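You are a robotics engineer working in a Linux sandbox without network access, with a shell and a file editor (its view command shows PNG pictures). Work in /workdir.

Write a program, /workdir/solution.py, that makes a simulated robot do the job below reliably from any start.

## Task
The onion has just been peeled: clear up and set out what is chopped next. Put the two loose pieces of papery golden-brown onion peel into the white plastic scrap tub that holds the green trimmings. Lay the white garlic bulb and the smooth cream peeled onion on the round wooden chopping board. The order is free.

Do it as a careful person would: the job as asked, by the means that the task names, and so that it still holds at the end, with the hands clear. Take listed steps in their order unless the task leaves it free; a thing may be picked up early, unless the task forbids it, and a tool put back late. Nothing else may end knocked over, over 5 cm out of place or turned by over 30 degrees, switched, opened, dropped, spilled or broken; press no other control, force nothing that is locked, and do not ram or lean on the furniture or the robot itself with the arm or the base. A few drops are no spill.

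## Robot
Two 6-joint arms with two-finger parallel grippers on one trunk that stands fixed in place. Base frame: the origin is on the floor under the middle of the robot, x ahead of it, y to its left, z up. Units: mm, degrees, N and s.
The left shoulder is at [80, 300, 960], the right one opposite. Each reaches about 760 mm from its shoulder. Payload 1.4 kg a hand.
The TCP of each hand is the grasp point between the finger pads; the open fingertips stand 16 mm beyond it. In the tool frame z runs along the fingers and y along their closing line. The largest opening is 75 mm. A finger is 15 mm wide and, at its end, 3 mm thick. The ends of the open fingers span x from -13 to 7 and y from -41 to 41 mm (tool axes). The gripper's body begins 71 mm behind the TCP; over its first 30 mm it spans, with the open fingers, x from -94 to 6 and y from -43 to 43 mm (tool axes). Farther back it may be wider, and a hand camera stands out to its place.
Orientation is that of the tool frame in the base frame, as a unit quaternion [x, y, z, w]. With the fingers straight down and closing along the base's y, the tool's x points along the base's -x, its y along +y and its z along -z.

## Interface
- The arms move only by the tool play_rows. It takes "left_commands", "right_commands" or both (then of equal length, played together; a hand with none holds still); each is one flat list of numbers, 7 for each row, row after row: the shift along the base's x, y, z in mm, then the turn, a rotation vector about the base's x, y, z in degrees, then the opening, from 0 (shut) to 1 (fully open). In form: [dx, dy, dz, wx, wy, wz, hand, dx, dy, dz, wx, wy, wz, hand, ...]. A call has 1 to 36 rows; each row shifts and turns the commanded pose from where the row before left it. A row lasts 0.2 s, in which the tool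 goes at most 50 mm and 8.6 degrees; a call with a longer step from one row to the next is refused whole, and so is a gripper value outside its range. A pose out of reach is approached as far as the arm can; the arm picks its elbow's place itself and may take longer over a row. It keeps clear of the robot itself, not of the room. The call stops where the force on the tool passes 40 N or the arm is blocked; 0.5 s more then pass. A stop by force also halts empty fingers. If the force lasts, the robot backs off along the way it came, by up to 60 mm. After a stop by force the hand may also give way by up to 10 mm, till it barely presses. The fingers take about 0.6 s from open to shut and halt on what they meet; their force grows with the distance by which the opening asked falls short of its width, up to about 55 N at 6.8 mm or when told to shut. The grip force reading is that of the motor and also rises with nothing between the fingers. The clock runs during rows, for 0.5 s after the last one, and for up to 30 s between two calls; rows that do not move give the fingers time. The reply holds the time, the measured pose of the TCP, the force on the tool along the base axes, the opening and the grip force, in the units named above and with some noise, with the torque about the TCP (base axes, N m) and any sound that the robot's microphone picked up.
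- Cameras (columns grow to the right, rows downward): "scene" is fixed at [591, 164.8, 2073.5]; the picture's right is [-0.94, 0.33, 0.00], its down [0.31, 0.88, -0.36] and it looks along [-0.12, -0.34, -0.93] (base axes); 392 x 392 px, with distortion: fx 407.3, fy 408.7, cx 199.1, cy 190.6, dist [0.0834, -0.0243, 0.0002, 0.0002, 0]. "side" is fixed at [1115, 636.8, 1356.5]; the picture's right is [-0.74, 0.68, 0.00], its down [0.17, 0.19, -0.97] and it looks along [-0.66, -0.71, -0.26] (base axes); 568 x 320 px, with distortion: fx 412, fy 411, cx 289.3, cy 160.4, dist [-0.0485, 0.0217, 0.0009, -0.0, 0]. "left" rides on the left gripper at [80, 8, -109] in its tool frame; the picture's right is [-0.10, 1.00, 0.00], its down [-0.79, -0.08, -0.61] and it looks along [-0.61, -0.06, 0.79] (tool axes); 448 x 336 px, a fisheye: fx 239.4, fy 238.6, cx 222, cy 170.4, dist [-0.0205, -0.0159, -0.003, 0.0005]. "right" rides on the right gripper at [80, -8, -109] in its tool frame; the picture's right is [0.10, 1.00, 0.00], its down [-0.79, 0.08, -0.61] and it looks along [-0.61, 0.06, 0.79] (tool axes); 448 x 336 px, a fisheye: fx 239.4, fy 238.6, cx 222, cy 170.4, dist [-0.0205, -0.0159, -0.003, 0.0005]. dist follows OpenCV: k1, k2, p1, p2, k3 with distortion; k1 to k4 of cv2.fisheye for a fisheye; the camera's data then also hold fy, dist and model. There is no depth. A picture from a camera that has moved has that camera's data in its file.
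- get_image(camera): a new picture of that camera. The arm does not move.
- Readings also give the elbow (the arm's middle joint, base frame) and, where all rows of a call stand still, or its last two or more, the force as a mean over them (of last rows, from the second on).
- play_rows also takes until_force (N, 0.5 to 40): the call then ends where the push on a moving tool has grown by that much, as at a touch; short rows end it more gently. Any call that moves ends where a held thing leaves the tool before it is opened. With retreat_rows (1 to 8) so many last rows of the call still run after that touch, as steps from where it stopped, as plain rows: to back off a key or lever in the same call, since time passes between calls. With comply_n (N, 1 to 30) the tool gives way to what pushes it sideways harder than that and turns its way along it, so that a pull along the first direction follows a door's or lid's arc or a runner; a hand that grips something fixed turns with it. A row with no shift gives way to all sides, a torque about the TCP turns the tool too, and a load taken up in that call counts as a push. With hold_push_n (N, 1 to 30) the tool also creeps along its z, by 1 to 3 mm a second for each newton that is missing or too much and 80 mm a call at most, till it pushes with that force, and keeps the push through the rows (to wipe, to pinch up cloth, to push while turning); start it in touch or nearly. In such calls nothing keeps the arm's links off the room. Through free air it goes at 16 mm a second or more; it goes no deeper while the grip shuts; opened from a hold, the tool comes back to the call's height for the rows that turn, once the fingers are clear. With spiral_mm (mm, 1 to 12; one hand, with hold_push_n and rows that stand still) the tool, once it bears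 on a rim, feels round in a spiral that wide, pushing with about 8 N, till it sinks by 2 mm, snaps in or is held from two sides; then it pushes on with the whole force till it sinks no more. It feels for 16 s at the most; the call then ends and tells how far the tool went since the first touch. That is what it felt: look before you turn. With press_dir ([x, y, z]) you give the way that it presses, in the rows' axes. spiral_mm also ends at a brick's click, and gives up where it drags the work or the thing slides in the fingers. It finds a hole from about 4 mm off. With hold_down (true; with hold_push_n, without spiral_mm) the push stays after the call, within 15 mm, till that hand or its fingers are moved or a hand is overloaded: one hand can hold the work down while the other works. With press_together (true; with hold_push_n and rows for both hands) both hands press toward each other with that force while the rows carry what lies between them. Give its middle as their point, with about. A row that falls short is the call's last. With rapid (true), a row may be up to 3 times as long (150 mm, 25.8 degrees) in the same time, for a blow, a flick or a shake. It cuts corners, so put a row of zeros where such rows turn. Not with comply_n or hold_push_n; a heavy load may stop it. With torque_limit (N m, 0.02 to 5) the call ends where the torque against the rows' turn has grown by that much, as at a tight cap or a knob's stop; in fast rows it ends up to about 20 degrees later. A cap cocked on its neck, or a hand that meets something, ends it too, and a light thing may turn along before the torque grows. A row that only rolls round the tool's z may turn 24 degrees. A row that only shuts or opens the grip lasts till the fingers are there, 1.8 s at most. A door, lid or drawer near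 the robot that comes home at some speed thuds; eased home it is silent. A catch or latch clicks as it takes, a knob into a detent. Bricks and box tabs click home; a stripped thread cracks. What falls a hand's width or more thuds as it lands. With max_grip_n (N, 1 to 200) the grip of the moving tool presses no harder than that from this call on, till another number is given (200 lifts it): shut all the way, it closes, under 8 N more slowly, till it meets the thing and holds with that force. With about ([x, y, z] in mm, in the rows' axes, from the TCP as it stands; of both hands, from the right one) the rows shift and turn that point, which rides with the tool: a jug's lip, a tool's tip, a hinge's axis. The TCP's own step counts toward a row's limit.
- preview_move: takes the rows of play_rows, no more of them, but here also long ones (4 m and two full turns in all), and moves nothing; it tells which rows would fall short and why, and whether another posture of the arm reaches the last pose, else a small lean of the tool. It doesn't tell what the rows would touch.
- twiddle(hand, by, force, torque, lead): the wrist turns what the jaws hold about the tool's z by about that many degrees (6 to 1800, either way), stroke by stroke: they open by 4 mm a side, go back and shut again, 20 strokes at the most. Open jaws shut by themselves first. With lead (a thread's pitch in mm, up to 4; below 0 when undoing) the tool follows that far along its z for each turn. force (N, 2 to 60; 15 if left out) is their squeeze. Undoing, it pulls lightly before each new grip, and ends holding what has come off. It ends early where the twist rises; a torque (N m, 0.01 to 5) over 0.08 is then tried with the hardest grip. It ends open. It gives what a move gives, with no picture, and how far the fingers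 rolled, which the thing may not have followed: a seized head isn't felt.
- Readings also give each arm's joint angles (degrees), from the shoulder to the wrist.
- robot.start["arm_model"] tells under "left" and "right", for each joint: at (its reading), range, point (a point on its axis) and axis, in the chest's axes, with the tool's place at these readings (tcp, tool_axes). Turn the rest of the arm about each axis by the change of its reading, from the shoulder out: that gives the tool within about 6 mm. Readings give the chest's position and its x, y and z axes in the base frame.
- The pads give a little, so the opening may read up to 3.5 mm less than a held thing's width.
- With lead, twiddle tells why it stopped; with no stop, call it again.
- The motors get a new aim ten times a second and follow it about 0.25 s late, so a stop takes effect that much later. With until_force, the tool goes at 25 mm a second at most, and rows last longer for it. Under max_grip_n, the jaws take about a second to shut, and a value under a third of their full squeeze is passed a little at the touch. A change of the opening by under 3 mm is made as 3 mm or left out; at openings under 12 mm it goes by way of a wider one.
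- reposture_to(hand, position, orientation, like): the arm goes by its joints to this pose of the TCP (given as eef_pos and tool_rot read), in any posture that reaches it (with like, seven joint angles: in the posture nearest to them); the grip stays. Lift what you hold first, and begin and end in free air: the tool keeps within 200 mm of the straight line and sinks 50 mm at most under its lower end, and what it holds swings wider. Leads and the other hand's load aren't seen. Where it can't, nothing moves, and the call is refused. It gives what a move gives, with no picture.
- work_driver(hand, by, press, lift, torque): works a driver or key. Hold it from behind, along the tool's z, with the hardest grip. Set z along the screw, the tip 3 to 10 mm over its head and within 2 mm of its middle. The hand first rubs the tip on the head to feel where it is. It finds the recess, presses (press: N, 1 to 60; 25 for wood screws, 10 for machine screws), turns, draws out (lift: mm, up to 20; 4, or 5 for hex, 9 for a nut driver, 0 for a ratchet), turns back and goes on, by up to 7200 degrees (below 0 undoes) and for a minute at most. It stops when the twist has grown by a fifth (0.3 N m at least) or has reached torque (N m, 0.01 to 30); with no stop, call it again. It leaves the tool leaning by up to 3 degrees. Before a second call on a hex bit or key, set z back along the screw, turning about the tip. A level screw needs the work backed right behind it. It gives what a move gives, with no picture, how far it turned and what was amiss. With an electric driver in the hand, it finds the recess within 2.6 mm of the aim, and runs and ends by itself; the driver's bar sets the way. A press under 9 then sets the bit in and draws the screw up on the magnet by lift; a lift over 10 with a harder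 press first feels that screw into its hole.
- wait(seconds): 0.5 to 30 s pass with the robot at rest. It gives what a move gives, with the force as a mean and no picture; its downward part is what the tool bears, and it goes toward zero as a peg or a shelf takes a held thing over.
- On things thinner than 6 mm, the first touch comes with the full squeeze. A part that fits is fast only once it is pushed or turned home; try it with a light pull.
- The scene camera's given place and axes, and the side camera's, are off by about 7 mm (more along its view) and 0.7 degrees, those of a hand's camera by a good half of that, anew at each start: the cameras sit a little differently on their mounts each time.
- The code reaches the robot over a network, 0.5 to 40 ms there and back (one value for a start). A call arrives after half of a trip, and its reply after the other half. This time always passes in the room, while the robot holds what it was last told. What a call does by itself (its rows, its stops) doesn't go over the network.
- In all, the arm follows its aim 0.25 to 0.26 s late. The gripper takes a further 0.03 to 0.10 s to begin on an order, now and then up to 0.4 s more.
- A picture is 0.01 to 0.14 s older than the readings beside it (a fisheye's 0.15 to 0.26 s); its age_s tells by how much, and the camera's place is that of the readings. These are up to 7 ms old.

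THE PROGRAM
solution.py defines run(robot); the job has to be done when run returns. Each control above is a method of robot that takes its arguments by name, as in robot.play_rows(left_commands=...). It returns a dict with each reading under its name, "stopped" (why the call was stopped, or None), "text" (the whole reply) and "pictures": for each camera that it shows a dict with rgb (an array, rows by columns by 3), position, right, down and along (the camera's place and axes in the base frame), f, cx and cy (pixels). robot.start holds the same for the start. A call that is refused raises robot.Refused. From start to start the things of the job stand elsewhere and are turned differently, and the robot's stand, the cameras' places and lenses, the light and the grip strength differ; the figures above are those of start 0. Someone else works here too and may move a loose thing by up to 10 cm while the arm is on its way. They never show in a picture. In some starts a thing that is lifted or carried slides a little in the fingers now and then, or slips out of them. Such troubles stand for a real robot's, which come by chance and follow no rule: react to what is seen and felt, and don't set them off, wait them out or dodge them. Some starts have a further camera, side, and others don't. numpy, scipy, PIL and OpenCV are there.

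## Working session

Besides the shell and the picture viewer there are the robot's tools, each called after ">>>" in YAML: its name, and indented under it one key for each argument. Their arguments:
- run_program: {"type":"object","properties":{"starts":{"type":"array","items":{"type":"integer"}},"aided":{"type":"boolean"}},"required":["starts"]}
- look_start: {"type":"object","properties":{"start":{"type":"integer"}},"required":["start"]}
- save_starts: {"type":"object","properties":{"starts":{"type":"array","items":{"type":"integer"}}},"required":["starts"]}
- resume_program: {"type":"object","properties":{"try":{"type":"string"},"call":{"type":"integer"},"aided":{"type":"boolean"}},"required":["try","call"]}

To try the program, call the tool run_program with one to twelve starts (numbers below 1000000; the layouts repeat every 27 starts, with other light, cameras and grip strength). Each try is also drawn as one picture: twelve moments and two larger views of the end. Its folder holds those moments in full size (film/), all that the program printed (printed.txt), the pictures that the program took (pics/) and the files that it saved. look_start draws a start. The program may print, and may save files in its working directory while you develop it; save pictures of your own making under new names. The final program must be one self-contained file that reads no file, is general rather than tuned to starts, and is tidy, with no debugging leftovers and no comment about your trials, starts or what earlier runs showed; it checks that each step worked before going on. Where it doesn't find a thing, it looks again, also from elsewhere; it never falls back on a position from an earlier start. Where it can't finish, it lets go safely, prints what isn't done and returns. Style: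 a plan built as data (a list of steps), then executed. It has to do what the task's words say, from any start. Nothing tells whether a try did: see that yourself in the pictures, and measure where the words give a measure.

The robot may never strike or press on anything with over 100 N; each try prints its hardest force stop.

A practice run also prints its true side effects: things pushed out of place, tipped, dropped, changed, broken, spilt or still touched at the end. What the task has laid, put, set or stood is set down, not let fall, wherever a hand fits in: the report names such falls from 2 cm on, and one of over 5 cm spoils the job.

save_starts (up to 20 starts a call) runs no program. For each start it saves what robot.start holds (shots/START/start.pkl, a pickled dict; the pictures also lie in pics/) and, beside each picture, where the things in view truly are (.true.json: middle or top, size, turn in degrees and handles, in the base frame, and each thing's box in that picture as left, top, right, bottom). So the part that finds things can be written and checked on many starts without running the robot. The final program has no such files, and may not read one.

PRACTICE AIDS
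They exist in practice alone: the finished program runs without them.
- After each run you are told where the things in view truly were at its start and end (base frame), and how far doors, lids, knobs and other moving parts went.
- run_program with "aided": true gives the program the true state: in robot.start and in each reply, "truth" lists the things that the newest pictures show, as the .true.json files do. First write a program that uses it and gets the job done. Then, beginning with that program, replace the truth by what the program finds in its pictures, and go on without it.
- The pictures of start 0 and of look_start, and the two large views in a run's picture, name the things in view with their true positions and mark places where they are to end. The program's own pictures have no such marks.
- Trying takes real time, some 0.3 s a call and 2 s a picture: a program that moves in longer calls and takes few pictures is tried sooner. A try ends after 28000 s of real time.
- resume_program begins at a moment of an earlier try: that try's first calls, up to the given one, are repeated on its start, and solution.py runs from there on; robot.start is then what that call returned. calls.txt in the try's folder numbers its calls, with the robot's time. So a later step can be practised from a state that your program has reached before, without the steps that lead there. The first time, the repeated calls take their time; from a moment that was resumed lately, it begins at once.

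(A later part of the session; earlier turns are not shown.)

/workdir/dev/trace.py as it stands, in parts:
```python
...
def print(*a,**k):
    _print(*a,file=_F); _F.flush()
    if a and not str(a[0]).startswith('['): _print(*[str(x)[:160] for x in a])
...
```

>>> run_program:
  starts: [116,117,118,119,114]
  aided: true

```text
start 116: the program ran to its end; ended at 512 s after 324 calls; force stops 0; side effects: none; picture: runs/015_start116/film.png
truly, at the start (base frame, mm): onion peel middle [576.0, 319.0, 950.0], turned 121.0 degrees; scrap tub middle [402.0, -136.0, 952.0], turned -32.0 degrees; onion peel middle [519.0, 215.0, 951.0], turned -175.0 degrees; garlic bulb middle [370.0, 510.0, 936.0], turned -90.0 degrees; round chopping board middle [586.0, 350.0, 925.0], turned -155.0 degrees; peeled onion middle [462.0, 68.0, 936.0], turned -89.0 degrees; green onion trimming middle [410.0, 156.0, 912.0], turned -55.0 degrees; dishwasher program dial middle [333.0, 400.0, 777.0], turned to 0.0 degrees (shut 0.0, open 240.0); dishwasher power button middle [342.0, 460.0, 771.0], slid to -0.0 (shut 0.0, open 2.0); green onion trimming middle [392.0, -149.0, 916.0], turned 63.0 degrees; kitchen scale tare button middle [554.0, -625.0, 929.0], slid to -0.0 (shut 0.0, open 2.0); green onion trimming middle [380.0, -136.0, 916.0], turned 48.0 degrees; green onion trimming middle [418.0, -151.0, 916.0], turned 53.0 degrees; green onion trimming middle [412.0, -110.0, 916.0], turned -23.0 degrees; silicone spatula middle [425.0, 650.0, 916.0], turned 70.0 degrees; kitchen scale middle [640.0, -570.0, 919.0], turned -90.0 degrees
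truly, at the end (base frame, mm): onion peel middle [403.0, -137.0, 933.0], turned -164.0 degrees; scrap tub middle [402.0, -136.0, 952.0], turned -32.0 degrees; onion peel middle [415.0, -124.0, 925.0], turned 175.0 degrees; garlic bulb middle [434.0, 363.0, 966.0], turned -83.0 degrees; round chopping board middle [586.0, 350.0, 925.0], turned -155.0 degrees; peeled onion middle [480.0, 272.0, 966.0], turned -29.0 degrees; dishwasher program dial middle [333.0, 400.0, 777.0], turned to 0.0 degrees (shut 0.0, open 240.0); green onion trimming middle [390.0, -153.0, 916.0], turned 63.0 degrees; green onion trimming middle [379.0, -135.0, 916.0], turned 52.0 degrees; green onion trimming middle [419.0, -152.0, 916.0], turned 51.0 degrees; green onion trimming middle [410.0, 156.0, 912.0], turned -55.0 degrees; green onion trimming middle [413.0, -109.0, 916.0], turned -19.0 degrees; silicone spatula middle [425.0, 650.0, 916.0], turned 70.0 degrees
truly, parts that move: dishwasher program dial turns from 0 (shut) to 240 (open) degrees: 0 at the start, 0 to 0 on the way, 0 at the end; dishwasher power button slides from 0 (shut) to 2 (open) mm: -0 at the start, -0 to -0 on the way, -0 at the end; kitchen scale tare button slides from 0 (shut) to 2 (open) mm: -0 at the start, -0 to -0 on the way, -0 at the end; dishwasher start button slides from 0 (shut) to 2 (open) mm: -0 at the start, -0 to -0 on the way, -0 at the end; hob front left knob turns from 0 (shut) to 160 (open) degrees: 0 at the start, 0 to 0 on the way, 0 at the end
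SHUFFLED peeled onion [-69.4   3.4   0. ]
SHUFFLED garlic bulb [-8.4 92.4  0. ]
SHUFFLED onion peel [-24.2  68.5   0. ]
END t 512 calls 324 pics 74 cpu 76

start 117: the program ran to its end; ended at 518 s after 328 calls; force stops 0; side effects: none; picture: runs/015_start117/film.png
truly, at the start (base frame, mm): onion peel middle [483.0, 195.0, 950.0], turned -124.0 degrees; scrap tub middle [451.0, -158.0, 952.0], turned 15.0 degrees; onion peel middle [618.0, 252.0, 951.0], turned -9.0 degrees; garlic bulb middle [420.0, 460.0, 936.0], turned -90.0 degrees; round chopping board middle [636.0, 300.0, 925.0], turned -155.0 degrees; peeled onion middle [512.0, 18.0, 936.0], turned -89.0 degrees; dishwasher program dial middle [383.0, 350.0, 777.0], turned to 0.0 degrees (shut 0.0, open 240.0); dishwasher power button middle [392.0, 410.0, 771.0], slid to -0.0 (shut 0.0, open 2.0); green onion trimming middle [436.0, -174.0, 916.0], turned 95.0 degrees; green onion trimming middle [454.0, -175.0, 916.0], turned 110.0 degrees; green onion trimming middle [439.0, -133.0, 916.0], turned 25.0 degrees; green onion trimming middle [472.0, -156.0, 916.0], turned 100.0 degrees; green onion trimming middle [460.0, 106.0, 912.0], turned -55.0 degrees; dishwasher start button middle [392.0, 70.0, 771.0], slid to -0.0 (shut 0.0, open 2.0); garlic chip middle [606.0, 216.0, 942.0], turned -72.0 degrees; silicone spatula middle [475.0, 600.0, 916.0], turned 70.0 degrees
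truly, at the end (base frame, mm): onion peel middle [457.0, -167.0, 928.0], turned -138.0 degrees; scrap tub middle [451.0, -158.0, 952.0], turned 15.0 degrees; onion peel middle [448.0, -155.0, 937.0], turned 22.0 degrees; garlic bulb middle [502.0, 278.0, 966.0], turned -119.0 degrees; round chopping board middle [636.0, 300.0, 925.0], turned -155.0 degrees; peeled onion middle [549.0, 204.0, 966.0], turned -88.0 degrees; dishwasher program dial middle [383.0, 350.0, 777.0], turned to 0.0 degrees (shut 0.0, open 240.0); green onion trimming middle [436.0, -174.0, 916.0], turned 95.0 degrees; green onion trimming middle [454.0, -175.0, 916.0], turned 110.0 degrees; green onion trimming middle [439.0, -133.0, 916.0], turned 25.0 degrees; silicone spatula middle [475.0, 600.0, 916.0], turned 70.0 degrees; green onion trimming middle [473.0, -155.0, 916.0], turned 98.0 degrees; green onion trimming middle [460.0, 106.0, 912.0], turned -55.0 degrees
truly, parts that move: dishwasher program dial turns from 0 (shut) to 240 (open) degrees: 0 at the start, 0 to 0 on the way, 0 at the end; dishwasher power button slides from 0 (shut) to 2 (open) mm: -0 at the start, -0 to -0 on the way, -0 at the end; dishwasher start button slides from 0 (shut) to 2 (open) mm: -0 at the start, -0 to -0 on the way, -0 at the end; left peninsula cupboard door turns from 0 (shut) to 108 (open) degrees: 0 at the start, 0 to 0 on the way, 0 at the end; hob front left knob turns from 0 (shut) to 160 (open) degrees: 0 at the start, 0 to 0 on the way, 0 at the end
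SHUFFLED peeled onion [-69.2 -32.4   0. ]
SHUFFLED garlic bulb [-9.3 92.2  0. ]
SHUFFLED onion peel [-55.4 -62.1   0. ]
END t 518 calls 328 pics 74 cpu 77

start 118: the program ran to its end; ended at 492 s after 308 calls; force stops 0; side effects: none; picture: runs/015_start118/film.png
truly, at the start (base frame, mm): onion peel middle [533.0, 163.0, 950.0], turned 90.0 degrees; scrap tub middle [433.0, -116.0, 952.0], turned -163.0 degrees; onion peel middle [525.0, 235.0, 951.0], turned 1.0 degrees; garlic bulb middle [420.0, 460.0, 936.0], turned -90.0 degrees; round chopping board middle [636.0, 300.0, 925.0], turned -155.0 degrees; peeled onion middle [512.0, 18.0, 936.0], turned -89.0 degrees; dishwasher program dial middle [383.0, 350.0, 777.0], turned to 0.0 degrees (shut 0.0, open 240.0); dishwasher power button middle [392.0, 410.0, 771.0], slid to -0.0 (shut 0.0, open 2.0); green onion trimming middle [412.0, -118.0, 916.0], turned -78.0 degrees; green onion trimming middle [446.0, -140.0, 916.0], turned -153.0 degrees; green onion trimming middle [429.0, -100.0, 916.0], turned -68.0 degrees; green onion trimming middle [448.0, -99.0, 916.0], turned -83.0 degrees; green onion trimming middle [460.0, 106.0, 912.0], turned -55.0 degrees; dishwasher start button middle [392.0, 70.0, 771.0], slid to -0.0 (shut 0.0, open 2.0); silicone spatula middle [475.0, 600.0, 916.0], turned 70.0 degrees; left peninsula cupboard door middle [431.0, -208.0, 511.0], turned to 0.0 degrees (shut 0.0, open 108.0)
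truly, at the end (base frame, mm): onion peel middle [429.0, -138.0, 926.0], turned -125.0 degrees; scrap tub middle [433.0, -121.0, 952.0], turned -162.0 degrees; onion peel middle [434.0, -115.0, 929.0], turned 6.0 degrees; garlic bulb middle [485.0, 311.0, 966.0], turned -89.0 degrees; round chopping board middle [636.0, 300.0, 925.0], turned -155.0 degrees; peeled onion middle [534.0, 224.0, 966.0], turned -21.0 degrees; dishwasher program dial middle [383.0, 350.0, 777.0], turned to 0.0 degrees (shut 0.0, open 240.0); green onion trimming middle [411.0, -122.0, 916.0], turned -77.0 degrees; silicone spatula middle [475.0, 600.0, 916.0], turned 70.0 degrees; green onion trimming middle [431.0, -98.0, 916.0], turned -72.0 degrees; green onion trimming middle [451.0, -102.0, 916.0], turned -79.0 degrees; green onion trimming middle [460.0, 106.0, 912.0], turned -55.0 degrees
truly, parts that move: dishwasher program dial turns from 0 (shut) to 240 (open) degrees: 0 at the start, 0 to 0 on the way, 0 at the end; dishwasher power button slides from 0 (shut) to 2 (open) mm: -0 at the start, -0 to -0 on the way, -0 at the end; dishwasher start button slides from 0 (shut) to 2 (open) mm: -0 at the start, -0 to -0 on the way, -0 at the end; left peninsula cupboard door turns from 0 (shut) to 108 (open) degrees: 0 at the start, 0 to 0 on the way, 0 at the end; hob front left knob turns from 0 (shut) to 160 (open) degrees: 0 at the start, 0 to 0 on the way, 0 at the end; hob back left knob turns from 0 (shut) to 160 (open) degrees: 0 at the start, 0 to 0 on the way, 0 at the end
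SHUFFLED peeled onion [-92.   38.8   0. ]
SHUFFLED garlic bulb [77.9 62.6  0. ]
SHUFFLED onion peel [-46.5  82.    0. ]
END t 492 calls 308 pics 74 cpu 77

start 119: the program ran to its end; ended at 402 s after 247 calls; force stops 0; side effects: none; picture: runs/015_start119/film.png
truly, at the start (base frame, mm): onion peel middle [544.0, -142.0, 950.0], turned -97.0 degrees; scrap tub middle [491.0, -621.0, 952.0], turned 10.0 degrees; onion peel middle [620.0, -229.0, 951.0], turned -90.0 degrees; garlic bulb middle [420.0, 60.0, 936.0], turned -90.0 degrees; round chopping board middle [636.0, -100.0, 925.0], turned -155.0 degrees; peeled onion middle [512.0, -382.0, 936.0], turned -89.0 degrees; dishwasher start button middle [392.0, -330.0, 771.0], slid to -0.0 (shut 0.0, open 2.0); green onion trimming middle [460.0, -294.0, 912.0], turned -55.0 degrees; silicone spatula middle [475.0, 200.0, 916.0], turned 70.0 degrees; hob front left knob middle [540.0, 415.0, 930.0], turned to 0.0 degrees (shut 0.0, open 160.0); dishwasher program dial middle [383.0, -50.0, 777.0], turned to 0.0 degrees (shut 0.0, open 240.0); salt shaker middle [600.0, 285.0, 954.0], turned -90.0 degrees; dishwasher power button middle [392.0, 10.0, 771.0], slid to -0.0 (shut 0.0, open 2.0); green onion trimming middle [481.0, -595.0, 916.0], turned 19.0 degrees; green onion trimming middle [474.0, -636.0, 916.0], turned 90.0 degrees; hob back left knob middle [660.0, 415.0, 930.0], turned to 0.0 degrees (shut 0.0, open 160.0)
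truly, at the end (base frame, mm): onion peel middle [491.0, -625.0, 937.0], turned 153.0 degrees; scrap tub middle [491.0, -621.0, 952.0], turned 10.0 degrees; onion peel middle [503.0, -620.0, 928.0], turned 159.0 degrees; garlic bulb middle [478.0, -85.0, 966.0], turned -102.0 degrees; round chopping board middle [636.0, -100.0, 925.0], turned -155.0 degrees; peeled onion middle [532.0, -178.0, 966.0], turned -78.0 degrees; green onion trimming middle [460.0, -294.0, 912.0], turned -55.0 degrees; hob front left knob middle [540.0, 415.0, 930.0], turned to 0.0 degrees (shut 0.0, open 160.0); silicone spatula middle [476.0, 200.0, 916.0], turned 70.0 degrees; dishwasher start button middle [392.0, -330.0, 771.0], slid to -0.0 (shut 0.0, open 2.0); green onion trimming middle [481.0, -595.0, 916.0], turned 19.0 degrees; salt shaker middle [600.0, 285.0, 954.0], turned -90.0 degrees; frying pan middle [531.0, 635.0, 1001.0], turned 152.0 degrees; hob back left knob middle [660.0, 415.0, 930.0], turned to 0.0 degrees (shut 0.0, open 160.0)
truly, parts that move: dishwasher start button slides from 0 (shut) to 2 (open) mm: -0 at the start, -0 to -0 on the way, -0 at the end; hob front left knob turns from 0 (shut) to 160 (open) degrees: 0 at the start, 0 to 0 on the way, 0 at the end; dishwasher program dial turns from 0 (shut) to 240 (open) degrees: 0 at the start, 0 to 0 on the way, 0 at the end; dishwasher power button slides from 0 (shut) to 2 (open) mm: -0 at the start, -0 to -0 on the way, -0 at the end; hob back left knob turns from 0 (shut) to 160 (open) degrees: 0 at the start, 0 to 0 on the way, 0 at the end
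SHUFFLED peeled onion [-92.8  19.2   0. ]
SHUFFLED garlic bulb [0. 0. 0.]
SHUFFLED onion peel [-1.4 87.8  0. ]
END t 402 calls 247 pics 60 cpu 66

start 114: the program ran to its end; ended at 408 s after 244 calls; force stops 0; side effects: none; picture: runs/015_start114/film.png
truly, at the start (base frame, mm): onion peel middle [526.0, 109.0, 950.0], turned -132.0 degrees; scrap tub middle [498.0, -349.0, 952.0], turned 173.0 degrees; onion peel middle [524.0, -9.0, 951.0], turned 14.0 degrees; garlic bulb middle [420.0, 260.0, 936.0], turned -90.0 degrees; round chopping board middle [636.0, 100.0, 925.0], turned -155.0 degrees; peeled onion middle [512.0, -182.0, 936.0], turned -89.0 degrees; dishwasher power button middle [392.0, 210.0, 771.0], slid to -0.0 (shut 0.0, open 2.0); dishwasher program dial middle [383.0, 150.0, 777.0], turned to 0.0 degrees (shut 0.0, open 240.0); green onion trimming middle [478.0, -343.0, 916.0], turned -102.0 degrees; green onion trimming middle [501.0, -333.0, 916.0], turned -92.0 degrees; green onion trimming middle [500.0, -376.0, 916.0], turned -177.0 degrees; green onion trimming middle [518.0, -339.0, 916.0], turned -107.0 degrees; dishwasher start button middle [392.0, -130.0, 771.0], slid to -0.0 (shut 0.0, open 2.0); silicone spatula middle [475.0, 400.0, 916.0], turned 70.0 degrees; green onion trimming middle [460.0, -94.0, 912.0], turned -55.0 degrees; salt shaker middle [600.0, 485.0, 954.0], turned -90.0 degrees
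truly, at the end (base frame, mm): onion peel middle [494.0, -360.0, 924.0], turned -150.0 degrees; scrap tub middle [498.0, -349.0, 952.0], turned 173.0 degrees; onion peel middle [491.0, -352.0, 935.0], turned 6.0 degrees; garlic bulb middle [502.0, 85.0, 966.0], turned -111.0 degrees; round chopping board middle [636.0, 100.0, 925.0], turned -155.0 degrees; peeled onion middle [542.0, -6.0, 966.0], turned -39.0 degrees; green onion trimming middle [477.0, -343.0, 916.0], turned -103.0 degrees; silicone spatula middle [475.0, 400.0, 916.0], turned 70.0 degrees; salt shaker middle [600.0, 485.0, 954.0], turned -90.0 degrees; green onion trimming middle [460.0, -94.0, 912.0], turned -55.0 degrees; dishwasher start button middle [392.0, -130.0, 771.0], slid to -0.0 (shut 0.0, open 2.0)
truly, parts that move: dishwasher power button slides from 0 (shut) to 2 (open) mm: -0 at the start, -0 to -0 on the way, -0 at the end; dishwasher program dial turns from 0 (shut) to 240 (open) degrees: 0 at the start, 0 to 0 on the way, 0 at the end; dishwasher start button slides from 0 (shut) to 2 (open) mm: -0 at the start, -0 to -0 on the way, -0 at the end; hob front left knob turns from 0 (shut) to 160 (open) degrees: 0 at the start, 0 to 0 on the way, 0 at the end; hob back left knob turns from 0 (shut) to 160 (open) degrees: 0 at the start, 0 to 0 on the way, 0 at the end; hob back right knob turns from 0 (shut) to 160 (open) degrees: 0 at the start, 0 to 0 on the way, 0 at the end
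SHUFFLED peeled onion [-66.8  18.7   0. ]
SHUFFLED garlic bulb [71.5 56.1  0. ]
SHUFFLED onion peel [-62.9  77.2   0. ]
END t 408 calls 244 pics 57 cpu 65
```

```bash
cd /workdir; python3 - <<'E'
import ast,re,collections
s=open('dev/main.py').read(); t=ast.parse(s)
names=collections.Counter(re.findall(r'[A-Za-z_]\w*',re.sub(r'""".*?"""|#.*','',s,flags=re.S if 0 else 0)))
for n in ast.walk(t):
    if isinstance(n,(ast.FunctionDef,ast.ClassDef)) and names[n.name]<2 and not n.name.startswith('__'): print('unused def',n.name)
    if isinstance(n,ast.FunctionDef):
        st={x.id for x in ast.walk(n) if isinstance(x,ast.Name) and isinstance(x.ctx,ast.Store)}|{a.arg for a in n.args.args}
        ld={x.id for x in ast.walk(n) if isinstance(x,ast.Name) and isinstance(x.ctx,ast.Load)}
        u=st-ld-{'_','self'}
        if u: print(n.name,'unused',u)
for n in t.body:
    if isinstance(n,ast.Assign):
        for x in ast.walk(n.targets[0]):
            if isinstance(x,ast.Name) and names[x.id]<2: print('unused const',x.id)
at=collections.Counter(x.attr for x in ast.walk(t) if isinstance(x,ast.Attribute) and isinstance(x.ctx,ast.Load))
print('unused attrs',{x.attr for x in ast.walk(t) if isinstance(x,ast.Attribute) and isinstance(x.ctx,ast.Store) and not at[x.attr]})
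E
grep -n -i -E "truth|open\(|pickle|debug|trial|start[0-9]|imwrite|sleep" dev/main.py; grep -n "print(" dev/main.py; grep -n -A20 "def travel" dev/main.py
```

```text
unused def run
unused attrs set()
398:                trial = view.moved(change[:3], change[3:])
399:                return np.r_[(trial.on_plane(pixels, BOARD_Z)[:, :2] - lies_at).ravel(),
400:                             (trial.position - prior.position) / doubt,
401:                             turn_of(trial.axes.T @ prior.axes) * 4 / doubt]
766:            print(trouble)
1207:                print(trouble)
1230:            print(trouble)
1233:        print(f"not done: {step.kind.name} {step.count} {step.goal}")
740:    def travel(self, goal, terrain):
741-        """Goes straight to the goal, but higher over obstacles, and nearer or more tilted at the arm's limits."""
742-        start = self.pose()
743-        way = np.linspace(start, goal, int(np.abs((goal - start) * [1, 1, 1, 4, 4]).max() / 20) + 2)
744-        for _ in range(3):
745-            sag = 14 * ramp(apart(way, self.shoulder), 420, 560)
746-            lifts = np.maximum(terrain.depth(placed(way, self.outline()), 24) + 16 + sag, 0)
747-            steps = np.abs(np.subtract.outer(*[np.arange(len(way))] * 2))
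748-            way[:, 2] += (lifts - 12 * np.maximum(steps - 1, 0)).max(1)
749-            for _ in range(30):
750-                beyond = self.strain(way) >= IMPOSSIBLE
751-                inward = 3 * beyond * ramp(apart(way, self.shoulder), 330, 400)
752-                way[:, :3] -= inward[:, None] * toward(self.bearing(way))
753-                way[:, 4] += 0.5 * (beyond & (way[:, 4] < TILTS[-1]))
754-        self.lag = np.zeros(3)
755-        self.follow([*way, goal], 34 if self.load is None else 24)
756-
757-    def set_opening(self, opening, **options):
758-        self.opening = min(opening, WIDE_OPEN)
759-        self.play([np.zeros(6)] * 3, **options)
760-
```

```bash
cd /workdir; sed -i '398,401s/\btrial\b/moved/g' dev/main.py; sed -n 397,401p dev/main.py; cp dev/main.py solution.py; python3 -c "import solution"; rm -rf __pycache__; md5sum solution.py
```

```text
            def residuals(change):
                moved = view.moved(change[:3], change[3:])
                return np.r_[(moved.on_plane(pixels, BOARD_Z)[:, :2] - lies_at).ravel(),
                             (moved.position - prior.position) / doubt,
                             turn_of(moved.axes.T @ prior.axes) * 4 / doubt]
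ba0522b4d38fdb284101c7bae56cdcbe  solution.py
```

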